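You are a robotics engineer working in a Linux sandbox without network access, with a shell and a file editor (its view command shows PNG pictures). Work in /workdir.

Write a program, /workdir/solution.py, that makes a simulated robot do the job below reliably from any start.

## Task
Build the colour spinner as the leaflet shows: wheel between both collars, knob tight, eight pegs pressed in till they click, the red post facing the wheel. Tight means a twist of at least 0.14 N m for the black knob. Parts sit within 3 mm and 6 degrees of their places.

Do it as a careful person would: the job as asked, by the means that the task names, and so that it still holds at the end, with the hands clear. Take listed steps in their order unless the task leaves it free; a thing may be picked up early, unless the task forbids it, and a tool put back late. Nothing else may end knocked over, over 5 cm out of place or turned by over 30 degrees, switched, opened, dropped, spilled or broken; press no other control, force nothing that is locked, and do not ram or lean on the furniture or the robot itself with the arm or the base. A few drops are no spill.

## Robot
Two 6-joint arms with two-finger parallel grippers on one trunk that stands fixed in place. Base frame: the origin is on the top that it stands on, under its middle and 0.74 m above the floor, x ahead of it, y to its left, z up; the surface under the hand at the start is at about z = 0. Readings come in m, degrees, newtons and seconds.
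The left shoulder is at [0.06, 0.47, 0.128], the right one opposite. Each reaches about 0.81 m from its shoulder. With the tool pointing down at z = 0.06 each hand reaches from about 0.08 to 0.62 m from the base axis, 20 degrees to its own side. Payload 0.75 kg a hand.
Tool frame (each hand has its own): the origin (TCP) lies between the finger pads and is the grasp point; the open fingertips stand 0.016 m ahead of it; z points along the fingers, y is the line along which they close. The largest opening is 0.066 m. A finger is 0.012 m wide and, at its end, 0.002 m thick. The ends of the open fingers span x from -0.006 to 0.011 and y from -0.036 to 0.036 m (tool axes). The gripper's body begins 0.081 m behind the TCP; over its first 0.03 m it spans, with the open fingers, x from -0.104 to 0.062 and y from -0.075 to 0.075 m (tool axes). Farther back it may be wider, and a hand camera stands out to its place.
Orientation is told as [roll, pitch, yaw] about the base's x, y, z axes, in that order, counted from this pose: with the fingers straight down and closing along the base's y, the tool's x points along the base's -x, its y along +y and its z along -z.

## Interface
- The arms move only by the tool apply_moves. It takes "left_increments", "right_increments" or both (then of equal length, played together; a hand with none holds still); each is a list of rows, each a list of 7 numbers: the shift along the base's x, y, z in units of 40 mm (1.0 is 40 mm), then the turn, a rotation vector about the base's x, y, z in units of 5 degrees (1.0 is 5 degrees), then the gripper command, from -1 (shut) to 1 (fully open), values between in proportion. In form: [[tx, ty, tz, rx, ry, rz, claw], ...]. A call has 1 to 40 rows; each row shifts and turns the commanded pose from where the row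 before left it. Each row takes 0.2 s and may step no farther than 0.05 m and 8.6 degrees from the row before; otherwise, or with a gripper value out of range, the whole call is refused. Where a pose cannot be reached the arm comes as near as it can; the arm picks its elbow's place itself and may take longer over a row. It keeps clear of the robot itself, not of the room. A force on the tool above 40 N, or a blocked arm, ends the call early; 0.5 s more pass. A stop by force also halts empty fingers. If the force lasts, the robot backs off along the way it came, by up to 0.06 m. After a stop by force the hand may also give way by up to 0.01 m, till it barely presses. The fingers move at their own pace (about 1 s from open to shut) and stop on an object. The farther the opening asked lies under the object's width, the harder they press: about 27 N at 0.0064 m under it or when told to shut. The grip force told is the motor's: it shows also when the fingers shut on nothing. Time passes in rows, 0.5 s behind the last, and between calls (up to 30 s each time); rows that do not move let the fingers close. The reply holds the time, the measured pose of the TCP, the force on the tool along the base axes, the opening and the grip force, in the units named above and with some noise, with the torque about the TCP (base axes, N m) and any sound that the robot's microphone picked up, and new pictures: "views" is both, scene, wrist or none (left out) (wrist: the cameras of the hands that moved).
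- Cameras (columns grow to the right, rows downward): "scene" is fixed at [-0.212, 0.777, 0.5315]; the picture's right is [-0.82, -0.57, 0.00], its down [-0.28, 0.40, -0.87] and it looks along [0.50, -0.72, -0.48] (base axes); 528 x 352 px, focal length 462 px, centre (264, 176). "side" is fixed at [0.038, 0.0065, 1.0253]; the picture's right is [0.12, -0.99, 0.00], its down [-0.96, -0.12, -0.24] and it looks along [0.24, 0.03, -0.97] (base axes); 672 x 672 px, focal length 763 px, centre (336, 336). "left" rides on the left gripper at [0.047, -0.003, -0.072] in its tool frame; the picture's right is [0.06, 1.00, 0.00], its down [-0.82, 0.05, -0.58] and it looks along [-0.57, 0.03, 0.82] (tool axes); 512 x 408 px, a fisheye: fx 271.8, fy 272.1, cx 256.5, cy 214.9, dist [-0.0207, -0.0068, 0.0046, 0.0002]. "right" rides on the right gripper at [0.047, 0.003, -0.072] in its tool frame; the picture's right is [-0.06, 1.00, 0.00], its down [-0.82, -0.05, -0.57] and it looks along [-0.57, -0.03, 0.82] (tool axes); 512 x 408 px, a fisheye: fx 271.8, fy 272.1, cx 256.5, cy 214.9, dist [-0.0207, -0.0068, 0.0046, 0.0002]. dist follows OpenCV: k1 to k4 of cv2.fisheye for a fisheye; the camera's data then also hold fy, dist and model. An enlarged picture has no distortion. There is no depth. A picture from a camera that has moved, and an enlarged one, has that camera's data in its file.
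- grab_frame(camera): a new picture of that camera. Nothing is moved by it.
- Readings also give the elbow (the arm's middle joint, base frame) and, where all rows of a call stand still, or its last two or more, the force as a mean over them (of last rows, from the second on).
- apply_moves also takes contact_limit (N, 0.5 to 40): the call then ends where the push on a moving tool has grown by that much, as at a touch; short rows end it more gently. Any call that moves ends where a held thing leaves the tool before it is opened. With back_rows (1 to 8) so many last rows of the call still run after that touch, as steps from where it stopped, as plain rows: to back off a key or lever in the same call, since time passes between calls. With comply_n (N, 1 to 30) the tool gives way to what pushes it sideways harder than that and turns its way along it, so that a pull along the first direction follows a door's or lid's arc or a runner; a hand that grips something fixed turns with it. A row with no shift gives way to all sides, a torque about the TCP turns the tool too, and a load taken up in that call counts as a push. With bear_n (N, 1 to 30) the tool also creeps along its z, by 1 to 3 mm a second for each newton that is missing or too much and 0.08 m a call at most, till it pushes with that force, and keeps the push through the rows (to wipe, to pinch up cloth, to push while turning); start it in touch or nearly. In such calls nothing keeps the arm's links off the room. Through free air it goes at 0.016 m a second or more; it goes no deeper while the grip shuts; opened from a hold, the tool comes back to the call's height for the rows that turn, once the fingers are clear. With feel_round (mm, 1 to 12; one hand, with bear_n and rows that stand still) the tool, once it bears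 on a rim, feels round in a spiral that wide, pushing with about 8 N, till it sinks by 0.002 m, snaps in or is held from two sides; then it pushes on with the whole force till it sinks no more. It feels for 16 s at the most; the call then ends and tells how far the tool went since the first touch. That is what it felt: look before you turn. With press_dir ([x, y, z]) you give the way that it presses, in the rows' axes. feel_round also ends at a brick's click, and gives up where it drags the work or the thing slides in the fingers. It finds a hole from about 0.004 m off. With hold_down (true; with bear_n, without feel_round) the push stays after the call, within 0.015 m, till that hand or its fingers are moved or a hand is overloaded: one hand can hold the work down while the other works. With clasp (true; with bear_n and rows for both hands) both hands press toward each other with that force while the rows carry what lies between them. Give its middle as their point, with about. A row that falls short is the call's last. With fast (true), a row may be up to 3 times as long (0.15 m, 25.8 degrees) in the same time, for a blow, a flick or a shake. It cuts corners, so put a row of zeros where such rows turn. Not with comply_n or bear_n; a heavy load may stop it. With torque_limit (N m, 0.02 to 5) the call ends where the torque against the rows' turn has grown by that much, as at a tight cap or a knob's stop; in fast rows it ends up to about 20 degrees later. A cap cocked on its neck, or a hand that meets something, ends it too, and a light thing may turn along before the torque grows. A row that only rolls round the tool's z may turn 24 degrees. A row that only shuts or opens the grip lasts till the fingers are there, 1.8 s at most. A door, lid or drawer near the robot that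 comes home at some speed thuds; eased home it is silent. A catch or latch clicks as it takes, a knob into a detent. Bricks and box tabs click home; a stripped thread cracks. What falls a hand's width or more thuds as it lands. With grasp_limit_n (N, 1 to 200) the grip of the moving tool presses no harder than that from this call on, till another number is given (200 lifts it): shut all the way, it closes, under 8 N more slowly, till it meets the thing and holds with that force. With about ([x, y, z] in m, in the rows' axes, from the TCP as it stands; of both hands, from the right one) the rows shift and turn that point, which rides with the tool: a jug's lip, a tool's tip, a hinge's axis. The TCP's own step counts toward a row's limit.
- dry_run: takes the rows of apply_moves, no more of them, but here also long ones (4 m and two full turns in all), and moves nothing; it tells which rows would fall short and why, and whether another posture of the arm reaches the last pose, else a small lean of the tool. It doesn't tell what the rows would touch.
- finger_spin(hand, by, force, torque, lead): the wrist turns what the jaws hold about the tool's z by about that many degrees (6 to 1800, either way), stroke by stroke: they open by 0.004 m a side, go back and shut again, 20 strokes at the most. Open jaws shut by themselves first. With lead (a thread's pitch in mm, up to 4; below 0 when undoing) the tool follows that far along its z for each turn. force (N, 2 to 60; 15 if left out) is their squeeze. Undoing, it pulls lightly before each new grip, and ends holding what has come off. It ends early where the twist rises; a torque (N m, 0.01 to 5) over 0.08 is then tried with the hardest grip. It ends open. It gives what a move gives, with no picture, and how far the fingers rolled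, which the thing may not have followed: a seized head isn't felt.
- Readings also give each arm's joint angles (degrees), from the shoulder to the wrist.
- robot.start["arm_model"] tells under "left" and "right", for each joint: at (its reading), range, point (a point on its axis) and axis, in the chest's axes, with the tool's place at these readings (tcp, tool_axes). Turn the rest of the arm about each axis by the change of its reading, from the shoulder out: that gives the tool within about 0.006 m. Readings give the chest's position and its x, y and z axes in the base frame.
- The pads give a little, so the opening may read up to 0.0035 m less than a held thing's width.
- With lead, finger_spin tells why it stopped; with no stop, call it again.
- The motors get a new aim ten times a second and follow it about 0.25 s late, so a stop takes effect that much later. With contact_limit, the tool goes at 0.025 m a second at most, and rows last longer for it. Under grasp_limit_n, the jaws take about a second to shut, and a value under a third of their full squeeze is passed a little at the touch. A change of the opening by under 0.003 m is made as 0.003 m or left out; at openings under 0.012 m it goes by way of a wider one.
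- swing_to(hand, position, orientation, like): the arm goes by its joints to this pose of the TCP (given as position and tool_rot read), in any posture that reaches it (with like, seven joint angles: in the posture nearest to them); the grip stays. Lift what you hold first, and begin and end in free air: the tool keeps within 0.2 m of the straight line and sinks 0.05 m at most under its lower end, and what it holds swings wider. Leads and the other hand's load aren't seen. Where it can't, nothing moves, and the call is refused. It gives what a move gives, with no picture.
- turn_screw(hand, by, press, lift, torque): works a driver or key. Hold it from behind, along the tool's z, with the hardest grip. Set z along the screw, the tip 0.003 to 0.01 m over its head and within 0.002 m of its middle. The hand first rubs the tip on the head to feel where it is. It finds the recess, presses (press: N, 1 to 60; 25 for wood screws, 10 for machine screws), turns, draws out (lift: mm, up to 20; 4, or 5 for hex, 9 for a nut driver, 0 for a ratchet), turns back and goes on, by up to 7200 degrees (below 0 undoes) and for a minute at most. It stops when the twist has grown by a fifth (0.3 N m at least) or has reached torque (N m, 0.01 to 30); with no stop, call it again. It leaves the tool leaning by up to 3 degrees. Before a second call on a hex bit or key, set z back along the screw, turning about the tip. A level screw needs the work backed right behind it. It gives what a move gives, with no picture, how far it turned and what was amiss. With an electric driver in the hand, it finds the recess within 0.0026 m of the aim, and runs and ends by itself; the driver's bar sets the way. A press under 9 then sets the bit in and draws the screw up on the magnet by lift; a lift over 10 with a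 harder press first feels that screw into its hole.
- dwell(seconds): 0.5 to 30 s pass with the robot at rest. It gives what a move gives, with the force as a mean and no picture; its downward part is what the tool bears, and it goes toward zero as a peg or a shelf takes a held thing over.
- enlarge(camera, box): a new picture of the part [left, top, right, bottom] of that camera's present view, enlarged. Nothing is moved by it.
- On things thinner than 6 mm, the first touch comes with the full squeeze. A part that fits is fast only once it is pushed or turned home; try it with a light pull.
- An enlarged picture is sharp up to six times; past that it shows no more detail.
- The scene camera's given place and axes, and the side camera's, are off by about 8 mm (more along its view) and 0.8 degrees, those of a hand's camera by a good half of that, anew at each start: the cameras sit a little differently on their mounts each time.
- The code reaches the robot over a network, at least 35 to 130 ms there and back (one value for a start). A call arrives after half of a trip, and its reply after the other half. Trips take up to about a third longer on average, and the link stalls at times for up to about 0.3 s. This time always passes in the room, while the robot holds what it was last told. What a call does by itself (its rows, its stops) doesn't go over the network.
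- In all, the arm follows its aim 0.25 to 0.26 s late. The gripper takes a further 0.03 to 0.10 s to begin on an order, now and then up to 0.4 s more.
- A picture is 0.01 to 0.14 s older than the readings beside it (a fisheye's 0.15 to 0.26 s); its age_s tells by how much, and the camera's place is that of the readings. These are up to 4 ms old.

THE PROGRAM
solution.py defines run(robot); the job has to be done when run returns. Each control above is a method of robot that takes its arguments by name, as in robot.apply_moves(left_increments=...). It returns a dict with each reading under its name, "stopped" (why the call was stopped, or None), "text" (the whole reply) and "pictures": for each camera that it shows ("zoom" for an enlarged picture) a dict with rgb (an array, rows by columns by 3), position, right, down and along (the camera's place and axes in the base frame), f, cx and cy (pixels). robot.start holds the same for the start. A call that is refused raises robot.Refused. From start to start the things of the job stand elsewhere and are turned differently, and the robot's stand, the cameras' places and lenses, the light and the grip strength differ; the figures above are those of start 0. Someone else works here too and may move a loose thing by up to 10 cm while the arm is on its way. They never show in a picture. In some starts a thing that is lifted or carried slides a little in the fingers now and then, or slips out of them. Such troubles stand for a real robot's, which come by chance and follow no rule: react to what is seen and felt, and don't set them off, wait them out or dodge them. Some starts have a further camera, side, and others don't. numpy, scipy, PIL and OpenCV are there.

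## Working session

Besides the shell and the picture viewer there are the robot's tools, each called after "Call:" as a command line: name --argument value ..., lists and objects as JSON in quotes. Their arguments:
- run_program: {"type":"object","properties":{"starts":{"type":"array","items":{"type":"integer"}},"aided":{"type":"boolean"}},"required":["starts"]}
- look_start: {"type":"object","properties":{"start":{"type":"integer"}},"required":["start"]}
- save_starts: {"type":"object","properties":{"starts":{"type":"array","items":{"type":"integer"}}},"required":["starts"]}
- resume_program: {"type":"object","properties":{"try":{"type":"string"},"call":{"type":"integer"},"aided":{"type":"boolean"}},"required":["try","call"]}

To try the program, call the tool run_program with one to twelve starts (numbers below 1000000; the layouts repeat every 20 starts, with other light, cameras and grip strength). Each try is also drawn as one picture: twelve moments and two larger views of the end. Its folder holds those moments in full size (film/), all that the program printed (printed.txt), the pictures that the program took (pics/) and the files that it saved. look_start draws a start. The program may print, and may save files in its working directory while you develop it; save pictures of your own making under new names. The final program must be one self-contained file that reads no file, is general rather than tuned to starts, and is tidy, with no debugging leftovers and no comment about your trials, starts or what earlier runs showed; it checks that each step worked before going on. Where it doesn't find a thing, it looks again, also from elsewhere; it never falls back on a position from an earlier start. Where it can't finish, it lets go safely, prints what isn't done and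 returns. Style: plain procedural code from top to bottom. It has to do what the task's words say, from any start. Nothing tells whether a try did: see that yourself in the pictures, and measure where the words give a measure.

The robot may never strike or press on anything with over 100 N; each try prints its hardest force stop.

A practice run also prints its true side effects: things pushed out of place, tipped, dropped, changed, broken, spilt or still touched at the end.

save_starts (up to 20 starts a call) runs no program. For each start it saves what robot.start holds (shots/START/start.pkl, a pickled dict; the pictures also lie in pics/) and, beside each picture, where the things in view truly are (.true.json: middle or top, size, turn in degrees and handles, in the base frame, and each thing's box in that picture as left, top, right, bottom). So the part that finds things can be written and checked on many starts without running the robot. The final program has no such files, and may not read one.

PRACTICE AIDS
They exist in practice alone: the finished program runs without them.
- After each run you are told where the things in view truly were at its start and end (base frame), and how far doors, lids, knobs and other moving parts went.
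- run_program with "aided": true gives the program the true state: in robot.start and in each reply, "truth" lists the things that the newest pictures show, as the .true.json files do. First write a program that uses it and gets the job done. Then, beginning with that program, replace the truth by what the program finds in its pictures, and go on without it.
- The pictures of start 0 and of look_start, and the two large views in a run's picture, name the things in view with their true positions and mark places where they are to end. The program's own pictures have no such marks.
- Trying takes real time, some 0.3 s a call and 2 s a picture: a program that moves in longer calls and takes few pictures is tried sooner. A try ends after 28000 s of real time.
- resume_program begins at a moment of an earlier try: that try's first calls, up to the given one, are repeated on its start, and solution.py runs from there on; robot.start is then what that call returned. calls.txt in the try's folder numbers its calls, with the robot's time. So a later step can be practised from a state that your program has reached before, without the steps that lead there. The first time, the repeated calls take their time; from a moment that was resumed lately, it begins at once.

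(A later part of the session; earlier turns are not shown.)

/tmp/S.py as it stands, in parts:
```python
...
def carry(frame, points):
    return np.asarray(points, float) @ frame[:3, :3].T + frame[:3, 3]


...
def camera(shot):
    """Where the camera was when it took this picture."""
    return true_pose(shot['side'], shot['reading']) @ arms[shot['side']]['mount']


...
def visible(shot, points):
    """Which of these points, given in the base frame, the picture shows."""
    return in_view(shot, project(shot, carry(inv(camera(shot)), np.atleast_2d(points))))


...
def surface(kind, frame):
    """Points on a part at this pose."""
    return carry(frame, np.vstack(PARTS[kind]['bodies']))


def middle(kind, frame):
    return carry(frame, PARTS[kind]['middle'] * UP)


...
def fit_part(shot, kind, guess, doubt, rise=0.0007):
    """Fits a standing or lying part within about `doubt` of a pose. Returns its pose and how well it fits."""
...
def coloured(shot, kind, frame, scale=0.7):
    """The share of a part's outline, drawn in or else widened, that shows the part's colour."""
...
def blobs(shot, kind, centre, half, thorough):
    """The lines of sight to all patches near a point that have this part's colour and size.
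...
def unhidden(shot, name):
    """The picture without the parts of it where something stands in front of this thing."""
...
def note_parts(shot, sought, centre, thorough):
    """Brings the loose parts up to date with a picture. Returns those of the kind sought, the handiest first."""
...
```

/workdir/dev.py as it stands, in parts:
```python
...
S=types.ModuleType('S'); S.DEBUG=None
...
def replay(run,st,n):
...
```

```bash
cd /workdir && cat src/d_motion.py src/e_seeing.py | cut -c1-220
```

```text
# ---------------------------------------------------------------- what the program knows

FULL_OPENING = 0.066
STIFFNESS = np.array([43, 260, 330, 15, 70, 15])  # of the joints, in N m per radian
BLOCKS = {'left': np.arange(0, 12), 'right': np.arange(12, 24),
          'board': np.arange(24, 30), 'base': np.arange(30, 36), 'wheel': np.arange(36, 42)}
ARM_DOUBT = np.r_[np.array([1.5, 0.8, 0.8, 3, 2.2, 3]) * DEG, [0.0006] * 3, [0.3 * DEG] * 3]
FAST, SLOW = 0.03, 0.004  # lengths of a row

job = {}     # the robot, how far the job has got, and the covariance of all that is in doubt
arms = {}    # for each arm its readings, its commanded pose, its calibration and what it holds
things = {}  # poses of the board, the base and the wheel


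class Trouble(Exception):
    """Something did not go as planned."""


def require(condition, otherwise):
    if not condition:
        raise Trouble(otherwise)


def begin(robot):
    job.update(robot=robot, doubt=np.zeros((42, 42)), done=0, mounted=False, snapped=False,
               pegs=[],       # the wheel's holes that have their peg
               bare=set(),    # the board's holes that have none
               loose={kind: [] for kind in ('collar', 'knob', 'peg', 'post')},
               left_at=None,  # where a part was last let go or lost
               upset=False)   # whether it may have fallen
    things.clear()
    for side in SHOULDER:
        arms[side] = dict(command=tool_reading(robot.start, side), asked=FULL_OPENING, error=np.zeros(12),
                          bias=np.zeros(6), way=np.zeros(6), mount=None, held=None, aim_known=False)
        job['doubt'][np.ix_(BLOCKS[side], BLOCKS[side])] = arm_doubt(side)
    note(robot.start)


def arm_doubt(side):
    """The covariance of an arm's errors: degrees in the joints, yet only millimetres at the tool."""
    doubt, tool = np.diag(ARM_DOUBT**2), grasp_pose((0.33, 0.2 if side == 'left' else -0.2, 0.1), 0)
    slopes = np.array([(true_pose(side, tool, step) - tool)[:3, 3] / 1e-5 for step in 1e-5 * np.eye(12)])
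    return inv(inv(doubt) + slopes @ slopes.T / 0.003**2)


def note(reply):
    """Takes in a reply's readings and sounds."""
    heard = reply['text'].partition('heard:')[2].split('\n')[0]
    job['snapped'] = (job['snapped'] or 'snap' in heard or 'click' in heard) and 'pop' not in heard
    for side, arm in arms.items():
        arm.update(reading=tool_reading(reply, side), opening=reply[side + '_grip_width'],
                   angles=list(reply[side + '_joint angles']))
        arm.update(squeeze=reply[side + '_grip_force'], force=np.array(reply[side + '_contact_force']), moment=np.array(reply[side + '_moment']))  #DEV
    return reply


def true_pose(side, reading=None, error=None):
    """Where the tool truly is: the joints' readings are off by constant angles."""
    reading = arms[side]['reading'] if reading is None else reading
    error = arms[side]['error'] if error is None else error
    return forward(side, joints(side, reading) + error[:6]) @ twist(error[6:])


def wanted_joints(side, tool):
    """The readings of the joints when the tool is truly at this pose."""
    error = arms[side]['error']
    return joints(side, tool @ inv(twist(error[6:]))) - error[:6]


# ---------------------------------------------------------------- moving

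def slack(q):
    """How far gravity pulls each joint off its aim, and how far friction holds it back."""
    elbow = ELBOW_OFFSET * np.cos(q[1]) + UPPER_ARM * np.sin(q[1])
    forearm = FOREARM * np.sin(q[1] + q[2])
    sag = np.array([0, 3.0 * elbow + 2.0 * forearm, 2.1 * forearm, 0, 0, 0])
    return sag * DEG, np.array([0.27, 0.42 + 1.4 * max(elbow, 0), 0.5, 0.17, 0.17, 0.3]) * DEG


def give(side, q, force):
    """How far the joints' aims have to lead for the fingertips to press down with this force."""
    heights = [carry(forward(side, q + step), (0.004, 0, 0.016))[2] for step in 1e-5 * np.eye(7, 6, -1)]
    return -force * (heights[1:] - heights[0]) / 1e-5 / STIFFNESS


def rows_to(side, goal):
    """Rows that take the commanded pose to a goal, in the whole steps that the robot counts in."""
    arm, rows = arms[side], []
    while not rows or count > 1:
        shift = goal[:3, 3] - arm['command'][:3, 3]
        turn = untwist(goal @ inv(arm['command']))[3:] / DEG
        count = int(max(norm(shift) / 0.048, norm(turn) / 8.3)) + 1
        shift, turn = np.round(shift / count, 4), np.round(turn / count, 2)
        place = arm['command'][:3, 3] + shift
        arm['command'] = pose(turn=turn * DEG) @ arm['command']
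        arm['command'][:3, 3] = place
        rows.append([*(shift / 0.04).tolist(), *(turn / 5).tolist(), float(2 * arm['asked'] / FULL_OPENING - 1)])
    return rows


def keep_lead(side):
    """Takes the joints' present lead for granted, so that joints that need not move stay still."""
    arm = arms[side]
    q = joints(side, arm['reading'])
    sag, friction = slack(q)
    arm['bias'] = joints(side, arm['command']) - q + sag - arm['way'] * friction


def lose_aim(side):
    """After a stop or a call that steers by itself, the commanded pose is only roughly known."""
    arms[side].update(command=arms[side]['reading'], aim_known=False)


def regain_aim(side):
    """Sets the commanded pose anew. The hand has to be in free air."""
    arm = arms[side]
    if not arm['aim_known']:
        aim = raised(arm['reading'], 0.01)
        angles = Rotation.from_matrix((aim @ FINGERS_DOWN)[:3, :3]).as_euler('xyz', degrees=True).round(1)
        note(job['robot'].swing_to(hand=side, position=aim[:3, 3].tolist(), orientation=angles.tolist(), like=arm['angles']))
        arm.update(command=aim, aim_known=True)


def move(side, *legs, opening=None, rest=0, push=None, **options):
    """Moves the tool through true poses, each given with the length of its steps.

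    The aims lead the joints by their sag and friction. What is still missing at the end of a
    move through free air is remembered and made up for in the next ones.
    """
    arm = arms[side]
    arm['asked'] = arm['asked'] if opening is None else opening
    q, rows, free = joints(side, arm['reading']), [], push is None
    first = q  #DEV
    for goal, step in legs:
        target = wanted_joints(side, goal)
        origin, start, end = q, forward(side, q)[:3, 3], forward(side, target)[:3, 3]
        count = int(max(norm(end - start), 0.25 * abs(target - q).max()) / step) + 1
        for share in np.arange(1, count + 1) / count:
            between = forward(side, origin + share * (target - origin))
            between[:3, 3] = start + share * (end - start)
            before, q = q, joints(side, between)
            arm['way'] = np.where(abs(q - before) * count > 0.05 * DEG, np.sign(q - before), arm['way'])
            if push:
                arm['way'][1:3] = 1
            sag, friction = slack(q)
            rows += rows_to(side, forward(side, q - sag + arm['way'] * friction + arm['bias'] + give(side, q, push or 0)))
    rows += rows_to(side, arm['command']) * rest
    while rows:
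        part, rows = rows[:40], rows[40:]
        wanted = {key: value for key, value in options.items() if key != 'views' or not rows}
        reply = note(job['robot'].apply_moves(**{side + '_increments': part}, **wanted))
        if reply['stopped']:
            LOG('STOP', reply['stopped'], SOUND(reply))  #DEV
            lose_aim(side)
            require(not free, f'the {side} arm was stopped')
            return reply
    if free and legs and arm['aim_known']:
        if norm((arm['reading'] - forward(side, q))[:3, 3]) > 0.025:
            LOG('SHORT', reply['text'])  #DEV
            lose_aim(side)
            raise Trouble(f'the {side} arm fell short')
        if legs[-1][1] < FAST:
            arm['bias'] += 0.5 * np.clip(q - joints(side, arm['reading']), -DEG, DEG)
    LOG('  move', side[0], reply['clock'], true_pose(side)[:3, 3] * 1000, 'miss', (arm['reading'] - forward(side, q))[:3, 3] * 1000, (joints(side, arm['reading']) - q) / DEG, 'dq', (q - first) / DEG, 'F', arm['force'], '
    return reply


# ---------------------------------------------------------------- seeing

def calibrate_fingers(side, shot):
    """Finds the camera's place on the hand from the fingers in its picture."""
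    arm = arms[side]
    seen = inv(shot['told']) @ arm['reading']
    outline = finger_outline(arm['opening'])
    fits = [fit_outline(shot, lambda eye: outline, seen, np.diag([0.005] * 3 + [0.004] * 3)**2,
                        (20, 14, 9, 5, 3, 2), -UP, (x, y, 0, 0, 0, 0))
            for x in (-0.008, -0.003, 0.003, 0.008) for y in (-0.006, 0, 0.006)]
    shift, _, share, _ = max(fits, key=lambda fit: fit[3])
    shot.pop('marks', 0)  #DEV
    LOG('fingers', side, shift[:3] * 1000, share)  #DEV
    if share > 0.88:
        arm['mount'] = inv(seen @ twist(shift))


def camera(shot):
    """Where the camera was when it took this picture."""
    return true_pose(shot['side'], shot['reading']) @ arms[shot['side']]['mount']


def cover(shot, points, margin=3):
    """Marks the polygon with these corners, given in the camera's frame, as hidden."""
    mask = cv2.fillPoly(np.zeros(shot['free'].shape, np.uint8), [np.int32(project(shot, points))], 1)
    shot['free'] = shot['free'] & (cv2.dilate(mask, np.ones((2 * margin + 1,) * 2)) == 0)


def cover_body(shot, points):
    """Marks what a convex body with these points, given in the base frame, hides."""
    seen = carry(inv(camera(shot)), points)
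    cover(shot, seen[cv2.convexHull(np.float32(project(shot, seen)), returnPoints=False)[:, 0]], 2)


def look(side, *legs, opening=None):
    """Moves, lets the arm come to rest and returns its camera's picture."""
    arm = arms[side]
    reply = move(side, *legs, opening=opening, rest=3, views='wrist')
    shot = prepared(reply['pictures'][side])
    KEEP(side, shot)  #DEV
    if arm['mount'] is None:
        calibrate_fingers(side, shot)
        if arm['mount'] is None:
            return None
    shot.update(side=side, reading=arm['reading'])
    for patch in finger_patches(arm['opening']):
        cover(shot, carry(inv(arm['mount']), patch))
    if 'lens' not in arm:
        arm['lens'] = {key: shot[key] for key in ('f', 'fy', 'cx', 'cy', 'dist', 'free')}
    return shot


def visible(shot, points):
    """Which of these points, given in the base frame, the picture shows."""
    return in_view(shot, project(shot, carry(inv(camera(shot)), np.atleast_2d(points))))


def loosen(name, sideways, turn, height=0.0, tilt=0.0):
    """Widens the doubt about a thing's pose."""
    index = BLOCKS[name]
    job['doubt'][index, index] += np.array([sideways, sideways, height, tilt, tilt, turn])**2


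def forget(name):
    """Starts afresh with a thing's pose. A wheel that has been lifted may lie askew."""
    job['doubt'][BLOCKS[name], :] = job['doubt'][:, BLOCKS[name]] = 0
    askew = name == 'wheel' and job['done'] > 0 and not job['mounted']
    loosen(name, 0.01, 4 * DEG, *((0.008, 3 * DEG) if askew else (0.001, 0.15 * DEG)))


def measure(shot, name, guess, reaches):
    """Fits the board, the base or the wheel, and relates the fit to all that is in doubt."""
    side, arm, shape = shot['side'], arms[shot['side']], BIG[name]
    seen = inv(camera(shot)) @ guess
    slopes = np.zeros((6, len(job['doubt'])))
    slopes[:, BLOCKS[name]] = np.eye(6)
    for column, step in zip(BLOCKS[side], 1e-4 * np.eye(12)):
        shifted = true_pose(side, shot['reading'], arm['error'] + step) @ arm['mount']
        slopes[:, column] = untwist(inv(shifted @ seen) @ guess) / 1e-4
    doubt = slopes @ job['doubt'] @ slopes.T + np.diag([0.0003] * 3 + [0.1 * DEG] * 3)**2
    start = fit_outline(shot, shape['outline'], seen, doubt, reaches, shape['tint'])[0]
    shift, left, share, hits = fit_outline(shot, shape['details'], seen, doubt, (4, 3, 2, 2), None, start)
    return dict(guess=guess, shift=shift, doubt=doubt, left=left, slopes=slopes, share=share, hits=hits)


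def adopt(shot, name, fit):
    """Lets a fit correct the thing's pose and the arm's calibration."""
    gain = job['doubt'] @ fit['slopes'].T @ inv(fit['doubt'])
    change = gain @ fit['shift']
    job['doubt'] -= gain @ (fit['doubt'] - fit['left']) @ gain.T
    things[name] = fit['guess']
    for key in things:
        things[key] = things[key] @ twist(change[BLOCKS[key]])
    for side, arm in arms.items():
        arm['error'] = arm['error'] + change[BLOCKS[side]]
    LOG('see', name, '%.2f' % fit['share'], fit['hits'], fit['shift'][:3] * 1000, fit['shift'][3:] / DEG, 'at', things[name][:3, 3] * 1000, '%.1f' % (heading(things[name][:, 0]) / DEG), 'err', arms[shot['side']]['error']


def socket_darkness(shot, frame):
    """How much darker the picture is at the base's socket than around it."""
    spots = np.vstack([circle(SOCKET, 0.003, 8)[0], circle(SOCKET, 0.016, 8)[0]])
    pixels = project(shot, carry(inv(camera(shot)) @ frame, spots))
    brightness = sample(shot['tints'], pixels[None])[0, :, 2]
    return (np.median(brightness[8:]) - np.median(brightness[:8])) * in_view(shot, pixels[:8]).all()


def track(shot, name):
    """Looks for a thing where it was last seen."""
    fit = measure(shot, name, things[name], (9, 5))
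    good = fit['share'] > 0.55 and fit['hits'] > 30
    if good:
        adopt(shot, name, fit)
    else:
        LOG('lost', name, fit['share'], fit['hits'])  #DEV
    return good


def discover(shot, name, floor, centre, half):
    """Looks for a thing anywhere near a point."""
    before = job['doubt'].copy()
    forget(name)
    fits = [measure(shot, name, guess, (20, 14, 9, 5)) for guess in search(shot, name, floor, centre, half)]
    if name == 'base':
        fits = [fit for fit in fits if socket_darkness(shot, fit['guess'] @ twist(fit['shift'])) > 0.4]
    fits = [fit for fit in fits if fit['share'] > 0.75 and fit['hits'] > 100]
    if fits:
        adopt(shot, name, max(fits, key=lambda fit: fit['hits']))
    else:
        job['doubt'] = before
        LOG('not found', name)  #DEV
    return bool(fits)
```

```bash
cd /workdir && cat src/a_geometry.py src/b_edges.py src/c_shapes.py | cut -c1-220
```

```text
"""Builds the colour spinner: collar, wheel, collar, knob, eight pegs, red post.

Lengths are in metres and angles in radians; a pose is a 4 x 4 matrix.
"""
from functools import cache

import cv2
import numpy as np
from scipy.spatial.transform import Rotation

DEG = np.pi / 180
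UP = np.array([0.0, 0.0, 1.0])
inv = np.linalg.inv
norm = np.linalg.norm


# ---------------------------------------------------------------- poses

def pose(shift=(0, 0, 0), turn=(0, 0, 0)):
    """The pose with this position and this rotation vector."""
    result = np.eye(4)
    result[:3, :3] = cv2.Rodrigues(np.array(turn, float))[0]
    result[:3, 3] = shift
    return result


def flat(x, y, z=0.0, yaw=0.0):
    """The pose of something that stands upright."""
    return pose((x, y, z), (0, 0, yaw))


def twist(six):
    return pose(six[:3], six[3:])


def untwist(frame):
    return np.r_[frame[:3, 3], Rotation.from_matrix(frame[:3, :3]).as_rotvec()]


def carry(frame, points):
    return np.asarray(points, float) @ frame[:3, :3].T + frame[:3, 3]


def raised(frame, height):
    return flat(0, 0, height) @ frame


def upright(frame):
    return frame[2, 2] > 0.9


def covariance(spreads, axes=np.eye(4)):
    """The covariance of a twist that has these spreads along and about the axes of a pose."""
    turn = np.kron(np.eye(2), axes[:3, :3])
    return turn @ np.diag(np.square(spreads)) @ turn.T


def heading(vector):
    return np.arctan2(vector[1], vector[0])


def wrap(angle, period=2 * np.pi):
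    return (angle + period / 2) % period - period / 2


def unit(vectors):
    return vectors / (norm(vectors, axis=-1, keepdims=True) + 1e-12)


# ---------------------------------------------------------------- the arms' geometry

SHOULDER = {'left': np.array([0.06, 0.47, 0.128]), 'right': np.array([0.06, -0.47, 0.128])}
UPPER_ARM, ELBOW_OFFSET, FOREARM, HAND = 0.3, 0.05955, 0.3, 0.1997
FLANGE = pose((HAND, 0, 0), (0, 90 * DEG, 0))
FINGERS_DOWN = pose(turn=(0, np.pi, 0))


def grasp_pose(point, yaw, lean=0.0, pad=(0.004, 0, 0.016)):
    """The tool's pose with its fingertips at a point, leaning so that they point along `yaw`."""
    return flat(*point, yaw) @ pose(turn=(0, -lean, 0)) @ FINGERS_DOWN @ inv(pose(pad))


def facing(tool):
    """The yaw of a tool's pose, as grasp_pose takes it."""
    return heading(tool[:, 1]) - 90 * DEG


def forward(side, q):
    """The tool's pose at these joint angles."""
    return (pose(SHOULDER[side], (0, 0, q[0])) @ pose(turn=(0, q[1], 0))
            @ pose((ELBOW_OFFSET, 0, UPPER_ARM), (0, q[2] - 90 * DEG, 0))
            @ pose((FOREARM, 0, 0), (q[3], 0, 0)) @ pose(turn=(0, q[4], 0))
            @ pose(turn=(q[5], 0, 0)) @ FLANGE)


def wrist_offset(side, tool):
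    return tool[:3, 3] - HAND * tool[:3, 2] - SHOULDER[side]


def joints(side, tool):
    """The joint angles, elbow up, that bring the tool to this pose."""
    wrist = wrist_offset(side, tool)
    upper, span = np.hypot(UPPER_ARM, ELBOW_OFFSET), norm(wrist)
    crook = np.arctan2(ELBOW_OFFSET, UPPER_ARM)
    lift = np.arccos(np.clip((upper**2 + span**2 - FOREARM**2) / (2 * upper * span), -1, 1))
    bend = np.arccos(np.clip((span**2 - upper**2 - FOREARM**2) / (2 * upper * FOREARM), -1, 1))
    q = [heading(wrist), np.arccos(wrist[2] / span) - lift - crook, bend + crook]
    rest = inv(flat(0, 0, 0, q[0]) @ pose(turn=(0, q[1] + q[2] - 90 * DEG, 0))) @ tool @ inv(FLANGE)
    return np.r_[q, np.arctan2(rest[1, 0], -rest[2, 0]), np.arccos(np.clip(rest[0, 0], -1, 1)),
                 np.arctan2(rest[0, 1], rest[0, 2])]


def tool_reading(reply, side):
    turn = Rotation.from_euler('xyz', reply[side + '_tool_rot'], degrees=True).as_rotvec()
    return pose(reply[side + '_position'], turn) @ FINGERS_DOWN


# ---------------------------------------------------------------- pictures and edges

def prepared(picture):
    """A picture with its camera's told pose and the colour layers that the searches use."""
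    shot = dict(picture)
    shot['told'] = np.eye(4)
    shot['told'][:3, :3] = Rotation.from_matrix(
        np.array([picture['right'], picture['down'], picture['along']]).T).as_matrix()
    shot['told'][:3, 3] = picture['position']
    rgb = picture['rgb'].astype(np.float32)
    shot['plain'] = rgb * np.float32(100 / np.percentile(rgb[:200, 100:400], 75))
    red, green, blue = np.log(cv2.GaussianBlur(shot['plain'], (0, 0), 1) + 6).transpose(2, 0, 1)
    shot['tints'] = np.dstack([blue - red, red + blue - 2 * green, green])
    rows, columns = np.indices(red.shape)
    shot['free'] = np.hypot(columns - shot['cx'], rows - shot['cy']) < 284
    return shot


def project(shot, points):
    """Pixels of points that are given in the fisheye camera's frame."""
    radius = np.hypot(points[:, 0], points[:, 1]) + 1e-12
    angle = np.arctan2(radius, points[:, 2])
    scale = angle * np.polyval([*shot['dist'][::-1], 1], angle**2) / radius
    return points[:, :2] * scale[:, None] * [shot['f'], shot['fy']] + [shot['cx'], shot['cy']]


def sample(image, pixels):
    pixels = pixels.astype(np.float32)
    return cv2.remap(image, pixels[..., 0], pixels[..., 1], cv2.INTER_LINEAR,
                     borderMode=cv2.BORDER_REPLICATE)


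def in_view(shot, pixels):
    """Which pixels lie in the picture and are not covered by the fingers."""
    height, width = shot['free'].shape
    column, row = np.moveaxis(np.round(pixels).astype(int), -1, 0)
    inside = (column > 2) & (row > 2) & (column < width - 3) & (row < height - 3)
    return inside & shot['free'][np.clip(row, 0, height - 1), np.clip(column, 0, width - 1)]


def find_edges(shot, pixels, normals, reach, tint):
    """How far along each normal the nearest strong edge lies, and its strength.

    Wide searches go by the step in the tints; where `tint` is given, only by steps of that kind.
    """
    wide = reach > 3
    pitch = max(0.5, reach / 8)
    steps = np.arange(-reach / pitch - 4, reach / pitch + 4.1) * pitch
    along = normals[:, ::-1] * [-1, 1]
    profiles = sum(sample(shot['tints' if wide else 'plain'],
                          (pixels + k * 2 * pitch * along)[:, None] + steps[:, None] * normals[:, None])
                   for k in (-1, 0, 1)) / 3
    rise = (profiles[:, :-4] + profiles[:, 1:-3] - profiles[:, 3:-1] - profiles[:, 4:]) / 2
    if not wide:
        strength = norm(rise, axis=2)
    elif tint is None:
        strength = norm(rise * [100, 100, 60], axis=2)
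    else:
        strength = np.clip(rise @ tint, 0, None) * 100
    steps, index = steps[2:-2], np.arange(len(pixels))
    best = np.argmax(strength * np.exp(-0.5 * (steps / reach)**2), axis=1)
    for _ in range(3):
        best = np.clip(best, 1, len(steps) - 2)
        best += np.argmax([strength[index, best + k] for k in (-1, 0, 1)], axis=0) - 1
    peaked = (best > 0) & (best < len(steps) - 1)
    best = np.clip(best, 1, len(steps) - 2)
    before, peak, after = (strength[index, best + k] for k in (-1, 0, 1))
    fraction = 0.5 * (before - after) / np.minimum(before - 2 * peak + after, -1e-6)
    return steps[best] + pitch * np.clip(fraction, -1, 1), peak * peaked


def fit_outline(shot, outline, seen, doubt, reaches, tint=None, start=None):
    """Moves a thing's outline onto the picture's edges.

    `seen` is the thing's expected pose in the camera's frame and `doubt` the covariance of that
    pose, as a twist in the thing's own frame. Returns the twist that fits, its covariance, the
    share of the outline in view that lies on an edge, and how many points do.
    """
    shift = np.zeros(6) if start is None else np.array(start, float)
    prior = inv(doubt)
    for reach in reaches:
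        frame = seen @ twist(shift)
        points, tangents = outline(inv(frame)[:3, 3])
        pixels = project(shot, carry(frame, points))
        normals = unit(project(shot, carry(frame, points + 1e-4 * tangents)) - pixels)[:, ::-1] * [-1, 1]
        offsets, strength = find_edges(shot, pixels, normals, reach, tint)
        visible = in_view(shot, pixels) & in_view(shot, pixels + offsets[:, None] * normals)
        trust = visible * np.clip((strength - 4) / 12, 0, 1)
        slopes = np.stack([((project(shot, carry(seen @ twist(shift + step), points)) - pixels)
                            * normals).sum(1) / 1e-5 for step in 1e-5 * np.eye(6)], axis=1)
        change = np.zeros(6)
        for width in np.array([4, 2, 1.4, 1, 1]) * max(0.35, reach / 6):
            weights = trust / (1 + ((offsets - slopes @ change) / width)**2) / (3 * width)**2
            information = prior + slopes.T @ (weights[:, None] * slopes)
            change = np.linalg.solve(information, slopes.T @ (weights * offsets) - prior @ shift)
        shift += change
    hits = (trust > 0.25) & (abs(offsets - slopes @ change) < 0.9)
    DEBUG and DEBUG(shot, seen @ twist(shift), points, visible, hits)  #DEV
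    return shift, inv(information), hits.sum() / max(visible.sum(), 1), hits.sum()


def line(start, end, count):
    start, end = np.array(start, float), np.array(end, float)
    shares = (np.arange(count) + 0.5) / count
    return start + shares[:, None] * (end - start), np.tile(unit(end - start), (count, 1))


def circle(centre, radius, count, first=0.0, last=2 * np.pi):
    angles = first + (last - first) * (np.arange(count) + 0.5) / count
    cos, sin, zero = np.cos(angles), np.sin(angles), np.zeros(count)
    return centre + radius * np.c_[cos, sin, zero], np.c_[-sin, cos, zero]


def rectangle(centre, length, width, count):
    corners = centre + np.array([[1, 1, 0], [-1, 1, 0], [-1, -1, 0], [1, -1, 0]]) * [length, width, 0] / 2
    return joined([line(corners[k - 1], corners[k], count) for k in range(4)])


def joined(outlines):
    return tuple(np.vstack(column) for column in zip(*outlines))


def lathe(*profile, sides=36):
    """Points on a round body, from pairs of height and radius."""
    return np.vstack([circle((0, 0, height), radius, sides)[0] for height, radius in profile])


def block(length, width, bottom, top):
    return np.array([[x * length / 2, y * width / 2, z] for x in (-1, 1) for y in (-1, 1) for z in (bottom, top)])


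def silhouette(body, eye, count):
    """The outline of a convex body as seen from the eye, anticlockwise."""
    rays = body - eye
    ahead = unit(rays.mean(0))
    across = unit(np.cross(ahead, [0.3, 0.5, 0.1]))
    plane = rays @ np.c_[np.cross(ahead, across), across] / (rays @ ahead)[:, None]
    first = cv2.convexHull(np.float32(plane * 1000), returnPoints=False)[:, 0]
    second = np.roll(first, -1)
    lengths = norm(plane[second] - plane[first], axis=1)
    marks = (np.arange(count) + 0.5) / count * lengths.sum()
    k = np.searchsorted(np.cumsum(lengths), marks)
    edges = body[second[k]] - body[first[k]]
    return body[second[k]] - ((np.cumsum(lengths)[k] - marks) / lengths[k])[:, None] * edges, unit(edges)


def silhouettes(bodies, eye, count):
    """The outline of several convex bodies together."""
    outlines, kept = [silhouette(body, eye, count) for body in bodies], []
    for points, tangents in outlines:
        outside = np.ones(count, bool)
        for rim, way in outlines:
            if rim is not points:
                outside &= ((points - eye) @ unit(np.cross(rim - eye, way)).T).max(1) > 0.0003
        kept.append((points[outside], tangents[outside]))
    return joined(kept)


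# ---------------------------------------------------------------- shapes
# Each thing's frame lies in the middle of the face that it stands on, with z up.

BOARD_SIZE, BOARD_TOP = (0.22, 0.17), 0.014
PEG_PLACES = [np.array([x, y, BOARD_TOP]) for x in (0.0675, 0.0225, -0.0225, -0.0675) for y in (-0.058, -0.010)]
POST_PLACE = np.array([-0.087, 0.050, BOARD_TOP])

BASE_SIZE, BASE_TOP = (0.23, 0.19), 0.024
SPINDLE = np.array([-0.015, 0, 0])
SOCKET = np.array([0.093, 0, BASE_TOP])
STUD_TIP = 0.091

WHEEL_RADIUS, DISC, HUB_RADIUS, HUB_TOP = 0.085, 0.0105, 0.016, 0.032
HOLE_RING, HOLE_RADIUS, SECTOR_RADIUS = 0.0693, 0.00345, 0.063
SECTORS = np.array([(40, 80, 190), (215, 210, 205), (45, 135, 65), (215, 115, 40),
                    (115, 55, 160), (45, 45, 45), (175, 35, 35), (215, 180, 35)], float)
TRAY_FLOOR = 0.006

PEG_BODY = lathe((0, 0.0065), (0.0175, 0.0065), (0.0188, 0.0056), (0.0196, 0.0035), (0.02, 0.0005))
STUD = lathe((0.079, 0.005), (0.080, 0.005), (0.090, 0.0027), (0.091, 0.0017)) + SPINDLE

# A finger's edges at no opening: along the inner face, across the tip, along the back.
FINGER = np.array([[-22.9, 6.2, -45], [-0.6, 0, 16], [7.4, 0, 16], [9.2, 1.86, 16], [14.3, 13.4, -10]]) / 1000


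def finger_outline(opening):
    edges = []
    for sign in (-1, 1):
        root, low, high, corner, back = (FINGER + [0, opening / 2, 0]) * [1, sign, 1]
        for start, end, count, trim in ((root, low, 24, 0.05), (low, high, 8, 0.2), (corner, back, 16, 0.08)):
            points, tangents = line(start + trim * (end - start), end - trim * (end - start), count)
            edges.append((points, -sign * tangents))
    return joined(edges)


def finger_patches(opening):
    """Polygons in the tool's frame that cover the two fingers as the hand's camera sees them."""
    corners = np.array([[-31, 8, -68], *(FINGER * 1000), [20, 13, -20], [27, 32, -25], [20, 70, -68]]) / 1000
    rim = joined([line(corners[k - 1], corners[k], 12) for k in range(len(corners))])[0]
    return [(rim + [0, opening / 2, 0]) * [1, sign, 1] for sign in (-1, 1)]


def board_outline(eye):
    return silhouette(block(*BOARD_SIZE, 0, BOARD_TOP), eye, 140)


def board_details(eye):
    return joined([board_outline(eye)] + [circle(place, HOLE_RADIUS, 12) if k in job['bare'] else
                                          silhouette(PEG_BODY + place, eye, 16) for k, place in enumerate(PEG_PLACES)])


def base_outline(eye):
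    return rectangle(BASE_TOP * UP, *BASE_SIZE, 40)


def base_details(eye):
    return joined([base_outline(eye), rectangle(SOCKET, 0.0155, 0.0155, 5), silhouette(STUD, eye, 24)])


def hole(number):
    return np.array([HOLE_RING * np.cos(number * 45 * DEG), HOLE_RING * np.sin(number * 45 * DEG), DISC])


def spokes(aside):
    """The straight borders of the coloured sectors, each shifted sideways by these lengths."""
    return [line(*carry(flat(0, 0, DISC, k * 45 * DEG), [(0.024, shift, 0), (0.061, shift, 0)]), 5)
            for k in range(8) for shift in aside]


WHEEL_ARCS = [circle(DISC * UP, SECTOR_RADIUS, 10, (45 * k + 4) * DEG, (45 * k + 41) * DEG) for k in range(8)]
WHEEL_OUTLINE = joined(WHEEL_ARCS + spokes([0]) + [circle(DISC * UP, WHEEL_RADIUS, 50)])
WHEEL_DETAILS = joined(WHEEL_ARCS + [circle(hole(k), HOLE_RADIUS, 16) for k in range(8)])
WHEEL_DISC = lathe((0, WHEEL_RADIUS), (DISC, WHEEL_RADIUS), sides=72)


def wheel_outline(eye):
    return WHEEL_OUTLINE


def wheel_details(eye):
    return joined([WHEEL_DETAILS, silhouette(WHEEL_DISC, eye, 80)])


def slab_pattern(size, tint):
    """What a rectangle that stands out by this tint looks like from above."""
    def pattern(x, y):
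        depth = np.minimum(size[0] / 2 - abs(x), size[1] / 2 - abs(y))
        return (np.clip(depth / 0.006, -1, 1) * (abs(depth) < 0.018))[..., None] * tint, abs(depth) < 0.018
    return pattern


def wheel_pattern(x, y):
    red, green, blue = np.log(SECTORS[(np.arctan2(y, x) // (45 * DEG)).astype(int) % 8]).transpose(2, 0, 1)
    return (np.dstack([blue - red, red + blue - 2 * green, 0 * red]),
            (np.hypot(x, y) > 0.025) & (np.hypot(x, y) < SECTOR_RADIUS))


TEAL, WALNUT = np.array([1.0, 0, 0]), np.array([0, 2.0, 0])
BIG = {
    'board': dict(pattern=slab_pattern(BOARD_SIZE, TEAL), face=BOARD_TOP, tint=TEAL,
                  outline=board_outline, details=board_details, extent=rectangle(BOARD_TOP * UP, *BOARD_SIZE, 6)[0]),
    'base': dict(pattern=slab_pattern(BASE_SIZE, WALNUT), face=BASE_TOP, tint=WALNUT,
                 outline=base_outline, details=base_details, extent=rectangle(BASE_TOP * UP, *BASE_SIZE, 6)[0]),
    'wheel': dict(pattern=wheel_pattern, face=DISC, tint=None,
                  outline=wheel_outline, details=wheel_details, extent=circle(DISC * UP, WHEEL_RADIUS, 24)[0]),
}


def top_view(shot, height, centre, half, pitch):
    """Where the points of a level square fall in the picture, and the points themselves."""
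    ticks = np.arange(-round(half / pitch), round(half / pitch) + 1) * pitch
    points = np.stack([*np.meshgrid(centre[0] + ticks, centre[1] + ticks),
                       np.full((len(ticks),) * 2, height)], axis=-1)
    return project(shot, carry(inv(camera(shot)), points.reshape(-1, 3))).reshape(len(ticks), -1, 2), points


def search(shot, name, floor, centre, half):
    """The likeliest poses of the board, the base or the wheel near a point, best first."""
    pitch, size = 0.004, 0.172
    pixels, points = top_view(shot, floor + BIG[name]['face'], centre, half + size, pitch)
    valid = np.float32(in_view(shot, pixels))[..., None]
    view = sample(shot['tints'], pixels)
    if name != 'wheel':
        usual = np.median(view[valid[..., 0] > 0], axis=0)
        view = np.clip(view, usual - [0.2, 0.2, 1], usual + [0.8, 0.3, 1]).astype(np.float32)
    filled = cv2.GaussianBlur(view * valid, (0, 0), 4) / (cv2.GaussianBlur(valid, (0, 0), 4)[..., None] + 1e-9)
    view = np.where(valid > 0, view, filled)
    margin = round(size / pitch)
    x, y = np.meshgrid(*[np.arange(-margin, margin + 1) * pitch] * 2)
    yaws, scores = np.arange(0, 360, 6) * DEG, []
    for yaw in yaws:
        values, area = BIG[name]['pattern'](x * np.cos(yaw) + y * np.sin(yaw), y * np.cos(yaw) - x * np.sin(yaw))
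        template = np.float32((values - values[area].mean(0)) * area[..., None])
        scores.append(cv2.matchTemplate(view, template, cv2.TM_CCORR))
    scores, found = np.array(scores), []
    for _ in range(4):
        k, row, column = np.unravel_index(np.argmax(scores), scores.shape)
        found.append(flat(*points[row + margin, column + margin, :2], floor, yaws[k]))
        scores[abs(wrap(yaws - yaws[k])) < 20 * DEG, max(row - 6, 0):row + 7, max(column - 6, 0):column + 7] = -np.inf
    return found
```

```bash
cd /workdir && cat t52.py dev.py build.sh devhead.py ed.py x11.py drop.py| cut -c1-200
```

```text
from fake import *
import time
CASES=[(120,63,'collar'),(127,34,'collar'),(120,99,'knob'),(122,61,'knob'),(120,255,'peg'),(121,199,'peg'),(122,186,'peg'),(127,178,'peg'),(127,212,'post'),(132,189,'post')]
def fmt(w): return '--%.1f'%w['merit'] if w['merit']<-0.1 else '%s %s/%.1f det %.1f %s'%(w['side'][0],w['lean'] if w['lean'] is None else round(w['lean']/DEG),w['merit'],w['detours'],'' if not w['rela
def target(k):
    if k=='post': return S.things['base']@S.POST_SEAT
    side=S.peg_side(); number=min([n for n in range(8) if n not in S.job['pegs']] or [0],key=lambda n:abs(S.off_station(side,n)))
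    return S.things['wheel']@(flat(*hole(number)) if k=='peg' else S.KNOB_SEAT if k=='knob' else S.TOP_COLLAR_SEAT)
def case(st,n,k,run=27):
    S.LOG=lambda *a:0; sh=replay(run,st,n); S.DEBUG=None
    return sh,S.note_parts(sh,k,carry(S.camera(sh),(0,0,0.25))*[1,1,0],True)
if __name__=='__main__':
  for i in map(int,sys.argv[1:]) if sys.argv[1:] else range(len(CASES)):
    st,n,k=CASES[i]; sh,parts=case(st,n,k)
    for p in parts[:2]:
        t=time.time(); T=S.takings(k,p); b=max(T,key=lambda w:w['merit'],default=None); w=S.choose_way(k,[p],target(k))
        print(i,st,n,k,(S.middle(k,p)*1000).round(),p[:3,2],'loose',{a:len(b) for a,b in S.job['loose'].items()},'take',b and '%s %s %.2f'%(b['side'],b['lean'] and round(b['lean']/DEG),b['merit']),'|'
import sys,types,pickle,numpy as np,cv2,glob
from mont import mont
np.set_printoptions(precision=2,suppress=True,linewidth=220)
def source(): return ''.join(open(f).read() for f in sorted(glob.glob('/workdir/src/*.py')))
S=types.ModuleType('S'); S.DEBUG=None
open('/tmp/S.py','w').write(source())
exec(compile(source(),'/tmp/S.py','exec'),S.__dict__)
globals().update({k:v for k,v in S.__dict__.items() if not k.startswith('__')})
def dbg(shot,frame,points,visible,hits): shot.setdefault('marks',[]).append((S.project(shot,S.carry(frame,points)),visible,hits))
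S.DEBUG=dbg; S.LOG=print; S.KEEP=lambda *a:0
def drawn(shot,s=2,last=None,gamma=.7):
    im=cv2.resize(np.clip(255*(shot['plain'][:,:,::-1]/200.)**gamma,0,255).astype(np.uint8),None,fx=s,fy=s,interpolation=cv2.INTER_CUBIC)
    for uv,vis,hit in shot.get('marks',[])[-last if last else 0:]:
        for u,v,h in zip(uv,vis,hit): cv2.circle(im,tuple(int(c) for c in np.clip(((u+.5)*s-.5)*16,-1e5,1e5)),16,(0,255,0) if h else (0,0,255) if v else (255,128,0),-1,cv2.LINE_AA,4)
    return im
def dataset(st,run='006'):
    out,pics,tr=pickle.load(open(f'/workdir/runs/{run}_start{st}/data.pkl','rb')); V=[]
    for h,d,png,r,cmd in pics:
        d=dict(d); d['rgb']=cv2.imdecode(png,1)[:,:,::-1].copy(); d['h']=h; d['r']=r; d['cmd']=cmd; V.append(S.prepared(d))
    return V,tr
def rundir(run,st): return glob.glob(f'/workdir/runs/{int(run):03d}_start{st}')[0]
def getshot(run,st,n):
    d=pickle.load(open(f'{rundir(run,st)}/shot{n:03d}.pkl','rb')); d['rgb']=cv2.imdecode(d['png'],1)[:,:,::-1].copy(); return S.prepared(d)
def replay(run,st,n):
    sh=getshot(run,st,n); side,P,a,t=sh['state']; S.job['doubt']=P; S.arms.clear(); S.arms.update(a); S.things.clear(); S.things.update(t); sh['marks']=[]; S.job.update(sh.get('job',{}))
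    arm=a[side]
    if arm['mount'] is None: S.calibrate_fingers(side,sh)
    sh.update(side=side,reading=arm['reading'])
    for patch in S.finger_patches(arm['opening']): S.cover(sh,S.carry(inv(arm['mount']),patch))
    S.job.setdefault('bare',set()); S.job.setdefault('upset',False); S.job.setdefault('left_at',None); S.job.setdefault('done',1)
    for k in ('collar','knob','peg','post'): S.job.setdefault('loose',{}).setdefault(k,[])
    return sh
STS=[0,1,2,3,5,6,9,10,13,16]
def replies(run,st):
    f=open(rundir(run,st)+'/replies.pkl','rb'); R=[]
    while True:
        try: R.append(pickle.load(f))
        except EOFError: return R
#!/bin/bash
# build.sh extra.py [state.pkl]: development build with logging
cd /workdir; cat src/a_*.py devhead.py src/[b-z]_*.py $1 > solution.py
if [ -n "$2" ]; then echo "STATE = '$(base64 -w0 $2)'" >> solution.py; else echo "STATE = None" >> solution.py; fi
python3 -m py_compile solution.py


import pickle, time  #DEV
np.set_printoptions(precision=1, suppress=True, linewidth=250)  #DEV
SHOTS = []  #DEV
def LOG(*a):  #DEV
    with open('log.txt', 'a') as f: print(*[np.round(x, 2) if isinstance(x, np.ndarray) and abs(x).max() < 2 else x for x in a], file=f)  #DEV
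def SOUND(reply):  #DEV
    return ' | '.join(l for l in reply['text'].split('\n') if not l.startswith(('left', 'right', 'chest', 'clock', 'hardest', 'stops so')))[:300]  #DEV
def DEBUG(shot, frame, points, visible, hits):  #DEV
    shot.setdefault('marks', []).append((project(shot, carry(frame, points)), visible, hits))  #DEV
def FLUSH():  #DEV
    if SHOTS and SHOTS[-1]:  #DEV
        shot = SHOTS[-1]; SHOTS[-1] = None  #DEV
        pickle.dump({k: v for k, v in shot.items() if k not in ('plain', 'tints', 'rgb', 'free')} | {'png': cv2.imencode('.png', shot['rgb'][:, :, ::-1])[1]}, open('shot%03d.pkl' % len(SHOTS), 'wb')) 
def KEEP(side, shot):  #DEV
    import copy  #DEV
    FLUSH(); SHOTS.append(shot); LOG('SHOT', len(SHOTS), side)  #DEV
    shot['job'] = copy.deepcopy({k: v for k, v in job.items() if k != 'robot'})  #DEV
    shot['state'] = copy.deepcopy((side, job['doubt'], arms, things))  #DEV
class COUNTED:  #DEV
    def __init__(self, robot, n=0): self.robot, self.n, self.start, self.Refused = robot, n, robot.start, robot.Refused  #DEV
    def __getattr__(self, name):  #DEV
        self.n += 1  #DEV
        def call(**k):  #DEV
            r = getattr(self.robot, name)(**k)  #DEV
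            with open('replies.pkl', 'ab') as f: pickle.dump((self.n, name, {a: b for a, b in k.items() if 'incre' not in a}, {s: (a['command'], a['aim_known'], a['way']) for s, a in arms.items()}, {a
            return r  #DEV
        return call  #DEV
def CHECK(name):  #DEV
    LOG('CHECK', name, 'call', job['robot'].n)  #DEV
    pickle.dump(({k: v for k, v in job.items() if k != 'robot'}, arms, things, job['robot'].n), open('state%03d.pkl' % job['robot'].n, 'wb'))  #DEV
def RESTORE(robot):  #DEV
    import base64  #DEV
    j, a, t, n = pickle.loads(base64.b64decode(STATE)); job.update(j, robot=COUNTED(robot, n)); arms.update(a); things.update(t)  #DEV
def TRUTH(side, name):  #DEV
    if 'truth' in job['robot'].start:  #DEV
        for t in job['robot'].grab_frame(camera=side).get('truth', []):  #DEV
            if any(n in t['name'] for n in ([name] if isinstance(name, str) else name)) and (name != 'peg' or t['centre'][2] > 0.03): LOG('   TRUTH', t['name'], t['centre'], t['yaw'], t['tilt'])  #DEV
def sub(f,a,b,n=1):
    f='/workdir/src/'+f; s=open(f).read(); assert s.count(a)>=1,(f,a); open(f,'w').write(s.replace(a,b) if n==0 else s.replace(a,b,n))
def between(f,a,b,new):
    f='/workdir/src/'+f; s=open(f).read(); i=s.index(a); j=s.index(b,i); open(f,'w').write(s[:i]+new+s[j:])


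class DROPPING(COUNTED):  #DEV
    plan = None  #DEV
    def apply_moves(self, **k):  #DEV
        side = 'left' if 'left_increments' in k else 'right'; call = COUNTED.__getattr__(self, 'apply_moves')  #DEV
        if self.plan is not None and arms[side]['held'] and k[side + '_increments'][0][6] < -0.99 and 'bear_n' not in k:  #DEV
            rows = k[side + '_increments']  #DEV
            if self.plan < len(rows):  #DEV
                n, self.plan = self.plan, None; wide = min(1, 2 * (arms[side]['opening'] + 0.012) / FULL_OPENING - 1)  #DEV
                rows = rows[:n] + [r[:6] + [wide] for r in (rows + [[0] * 7] * 3)[n:n + 3]] + [[0] * 6 + [wide]] * 3 + [[0] * 6 + [-1]] * 4  #DEV
                while len(rows) > 40: call(**{side + '_increments': rows[:40]}); rows = rows[40:]  #DEV
                r = dict(call(**{side + '_increments': rows})); r['stopped'] = 'DROPPED'  #DEV
                LOG('DROP', arms[side]['held']['kind'], r[side + '_position'], SOUND(r)); return r  #DEV
            self.plan -= len(rows)  #DEV
        return call(**k)  #DEV
def ALLTRUTH(*cameras):  #DEV
    out = []  #DEV
    for c in cameras:  #DEV
        for t in job['robot'].grab_frame(camera=c).get('truth', []):  #DEV
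            if not any(t['name'] == o['name'] and norm(np.subtract(t['centre'], o['centre'])) < 0.002 for o in out): out.append(t)  #DEV
    return out  #DEV


plain_pick = pick
def pick(kind, way):
    R = job['robot']; n = COUNT.setdefault(kind, 0)
    if RNG.random() < CHANCE[kind] and n < MOST[kind] and (kind != 'peg' or len(job['pegs']) >= 6):
        R.plan = 11 + int(RNG.integers(0, 13)); COUNT[kind] += 1
    plain_pick(kind, way)
plain_recover = recover
def recover():
    job['robot'].plan = None
    plain_recover()
    for t in ALLTRUTH('scene', 'right'):
        if t['tilt'] > 5 and 'leaflet' not in t['name']: LOG('   FALLEN', t['name'], t['centre'], t['yaw'], t['tilt'])
def run(robot):
    global RNG, CHANCE, MOST, COUNT
    begin(robot); job['robot'] = DROPPING(robot); COUNT = {}
    RNG = np.random.default_rng(int(abs(robot.start['left_position'][0]) * 1e6 + robot.start['pictures']['left']['rgb'].sum()))
    CHANCE = dict(collar=0.6, wheel=0.4, knob=0.6, peg=0.7, post=0.7); MOST = dict(collar=2, wheel=1, knob=1, peg=3, post=1)
    if STATE: RESTORE(robot); job['robot'] = DROPPING(robot, job['robot'].n)
    CHECK(job['done'])
    while job['done'] < len(STEPS):
        if not attempt(*STEPS[job['done']][1:]):
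            print('FAILED', STEPS[job['done']][0]); LOG('FAILED', STEPS[job['done']][0]); attempt(clear_hands)
            if job['done'] < 3: break
            if job['done'] == 3: job['done'] = 4
            if 5 <= job['done'] < 12: job['done'] = 12
        job.update(done=job['done'] + 1, left_at=None, upset=False)
        CHECK(job['done'])
    attempt(clear_hands)
    FLUSH()
def attempt(step, *arguments):
    lost = 0
    for count in range(8):
        try:
            if count or step is clear_hands:
                recover()
            step(*arguments)
            return True
        except (Trouble, job['robot'].Refused) as trouble:
            LOG('TROUBLE', trouble)
            lost += 'no loose' in str(trouble)
            if lost == 2: break
    return False


class DROPPING(COUNTED):  #DEV
    plan = None  #DEV
    def apply_moves(self, **k):  #DEV
        side = 'left' if 'left_increments' in k else 'right'; call = COUNTED.__getattr__(self, 'apply_moves')  #DEV
        if self.plan is not None and arms[side]['held'] and k[side + '_increments'][0][6] < -0.99 and 'bear_n' not in k:  #DEV
            rows = k[side + '_increments']  #DEV
            if self.plan < len(rows):  #DEV
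                n, self.plan = self.plan, None; wide = min(1, 2 * (arms[side]['opening'] + 0.012) / FULL_OPENING - 1)  #DEV
                rows = rows[:n] + [r[:6] + [wide] for r in (rows + [[0] * 7] * 3)[n:n + 3]] + [[0] * 6 + [wide]] * 3 + [[0] * 6 + [-1]] * 4  #DEV
                while len(rows) > 40: call(**{side + '_increments': rows[:40]}); rows = rows[40:]  #DEV
                r = dict(call(**{side + '_increments': rows})); r['stopped'] = 'DROPPED'  #DEV
                LOG('DROP', arms[side]['held']['kind'], r[side + '_position'], SOUND(r)); return r  #DEV
            self.plan -= len(rows)  #DEV
        return call(**k)  #DEV
def ALLTRUTH(*cameras):  #DEV
    out = []  #DEV
    for c in cameras:  #DEV
        for t in job['robot'].grab_frame(camera=c).get('truth', []):  #DEV
            if not any(t['name'] == o['name'] and norm(np.subtract(t['centre'], o['centre'])) < 0.002 for o in out): out.append(t)  #DEV
    return out  #DEV
```

```bash
cd /workdir && cat sm.sh; grep -av "^  move" runs/027_start132/log.txt | grep -an "DROP\|FALLEN\|SHOT 1[89]\|spot post" | tail -40 | cut -c1-200; cat > t53.py <<'E'
from fake import *
S.LOG=print
for st,n,k,c in [(127,35,'collar',None),(127,179,'peg',None)]:
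    sh=replay(27,st,n-1); S.DEBUG=None
    parts=S.note_parts(sh,k,carry(S.camera(sh),(0,0,0.25))*[1,1,0],True)
    print('far',[ (S.middle(k,p)*1000).round() for p in parts])
    sh=replay(27,st,n); sh=S.unhidden(sh,'wheel')
    for p in parts:
        c=S.middle(k,p)
        print('close', c*1000, S.blobs(sh,k,c,0.03,True))
        for d in (0.002,0.005,0.008):
            f,share=S.fit_part(sh,k,p,d); print(d,(S.middle(k,f)*1000).round(1),share,S.coloured(sh,k,f),S.coloured(sh,k,f,1.3),1-S.visible(sh,S.surface(k,f)).mean())
E
python3 t53.py 2>&1 | head -50 | cut -c1-200
```

```text
#!/bin/bash
# short story of a run
grep -a "^CHECK\|^TROUBLE\|^PICK\|^DROP\|FALLEN\|^FAILED\|^STOP\|^SHORT\|^SNAP" runs/$1_start$2/log.txt | grep -av "DROPPED" | sed 's/stopped in row//; s/; the commanded.*//' | awk '/^CHECK/{c=$0; next} /^SNAP/{next} /^PICK/{p=p $0 "\n"; if(c!=""){p=c "\n" $0 "\n"; c=""; hold=1}; if(!hold){printf "%s",p; p=""}; next} {printf "%s",p; p=""; hold=0; if(c!=""){print c; c=""}; if(!($0 in seen && $0 ~ /FALLEN/))print; seen[$0]=1}' | cut -c1-130
682:STOP DROPPED 
684:   FALLEN brass collar [0.301, 0.161, 0.074] 162.0 180
685:   FALLEN white peg [0.276, -0.01, 0.007] 19.0 91
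699:   spot post [336.2 -53.1  52.5] [-0. -0.  1.] -4 0.92 col 1.00
830:SHOT 180 right
842:SHOT 181 right
845:SHOT 182 right
847:   spot post [334.5 -54.1  52.1] [-0. -0.  1.] -4 0.88 col 1.00
849:SHOT 183 right
852:SHOT 184 right
856:SHOT 185 right
859:DROP post [0.3231, -0.0126, 0.1925] heard: thud
860:STOP DROPPED heard: thud
862:   FALLEN brass collar [0.301, 0.162, 0.074] -152.0 180
863:   FALLEN red marker post [0.412, -0.1, 0.007] -171.0 90
864:SHOT 186 right
867:SHOT 187 left
868:   spot post [ 395.3 -112.7    6.8] [ 0.1 -1.   0. ] 8 0.96 col 0.79
869:SHOT 188 right
870:SHOT 189 right
872:   spot post [ 394.  -110.5    6.8] [ 0.1 -1.   0. ] 9 0.97 col 0.81
873:SHOT 190 right
874:SHOT 191 left
876:SHOT 192 right
877:   spot post [ 393.6 -110.9    6.9] [ 0.1 -1.   0. ] 9 0.94 col 0.98
878:SHOT 193 right
879:SHOT 194 left
880:SHOT 195 right
881:SHOT 196 left
882:SHOT 197 right
883:SHOT 198 right
884:SHOT 199 left
887:   FALLEN brass collar [0.301, 0.162, 0.074] -152.0 180
888:   FALLEN red marker post [0.412, -0.1, 0.007] -171.0 90
894:   spot post [ 394.2 -110.2    6.8] [ 0.1 -1.   0. ] 9 0.94 col 0.90
899:   spot post [ 393.8 -110.4    6.9] [ 0.1 -1.   0. ] 9 0.96 col 0.98
910:   FALLEN brass collar [0.301, 0.162, 0.074] -152.0 180
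911:   FALLEN red marker post [0.412, -0.1, 0.007] -171.0 90
913:   FALLEN brass collar [0.301, 0.162, 0.074] -152.0 180
914:   FALLEN red marker post [0.412, -0.1, 0.007] -171.0 90
   spot collar [332.28 -94.79  20.77] [0. 0. 1.] 0 0.93 col 0.67
   spot knob [ 339.08 -207.5    30.73] [0. 0. 1.] 18 0.79 col 0.96
   spot peg [ 230.41 -200.83   20.73] [0. 0. 1.] -0 1.00 col 1.00
   spot peg [ 227.06 -155.79   20.79] [0. 0. 1.] 0 1.00 col 1.00
   spot peg [ 223.73 -110.4    20.83] [0. 0. 1.] -0 1.00 col 1.00
   spot peg [ 278.52 -197.39   20.69] [0. 0. 1.] -0 0.94 col 1.00
   spot peg [ 275.33 -152.28   20.74] [0. 0. 1.] 0 0.85 col 1.00
   spot peg [220.61 -65.65  20.9 ] [0. 0. 1.] 0 0.85 col 1.00
   spot peg [268.54 -62.07  20.86] [0. 0. 1.] 0 0.83 col 1.00
   spot peg [ 271.91 -107.03   20.8 ] [0. 0. 1.] 0 0.75 col 1.00
   spot post [326.23 -39.54  50.82] [ 0. -0.  1.] 7 0.82 col 0.97
far [array([332., -95.,  21.])]
close [332.28 -94.79  20.77] []
0.002 [332.4 -96.1  20.8] 0.8625 0.0 0.0 0.0
0.005 [332.4 -96.2  20.8] 0.875 0.0 0.0 0.0
0.008 [332.4 -96.3  20.8] 0.875 0.0 0.0 0.0
   spot peg [236.37  87.08  62.57] [0. 0. 1.] 0 1.00 col 1.00
far [array([236.,  87.,  63.])]
close [236.37  87.08  62.57] [array([-0.23,  0.58, -0.78]), array([ 0.01,  0.73, -0.68])]
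0.002 [236.8  87.6  62.7] 0.9791666666666666 0.7916666666666666 0.125 0.0
0.005 [236.8  87.7  62.7] 0.9791666666666666 0.7916666666666666 0.125 0.0
0.008 [239.5  87.7  62.6] 0.0 0.5416666666666666 0.125 0.0
```

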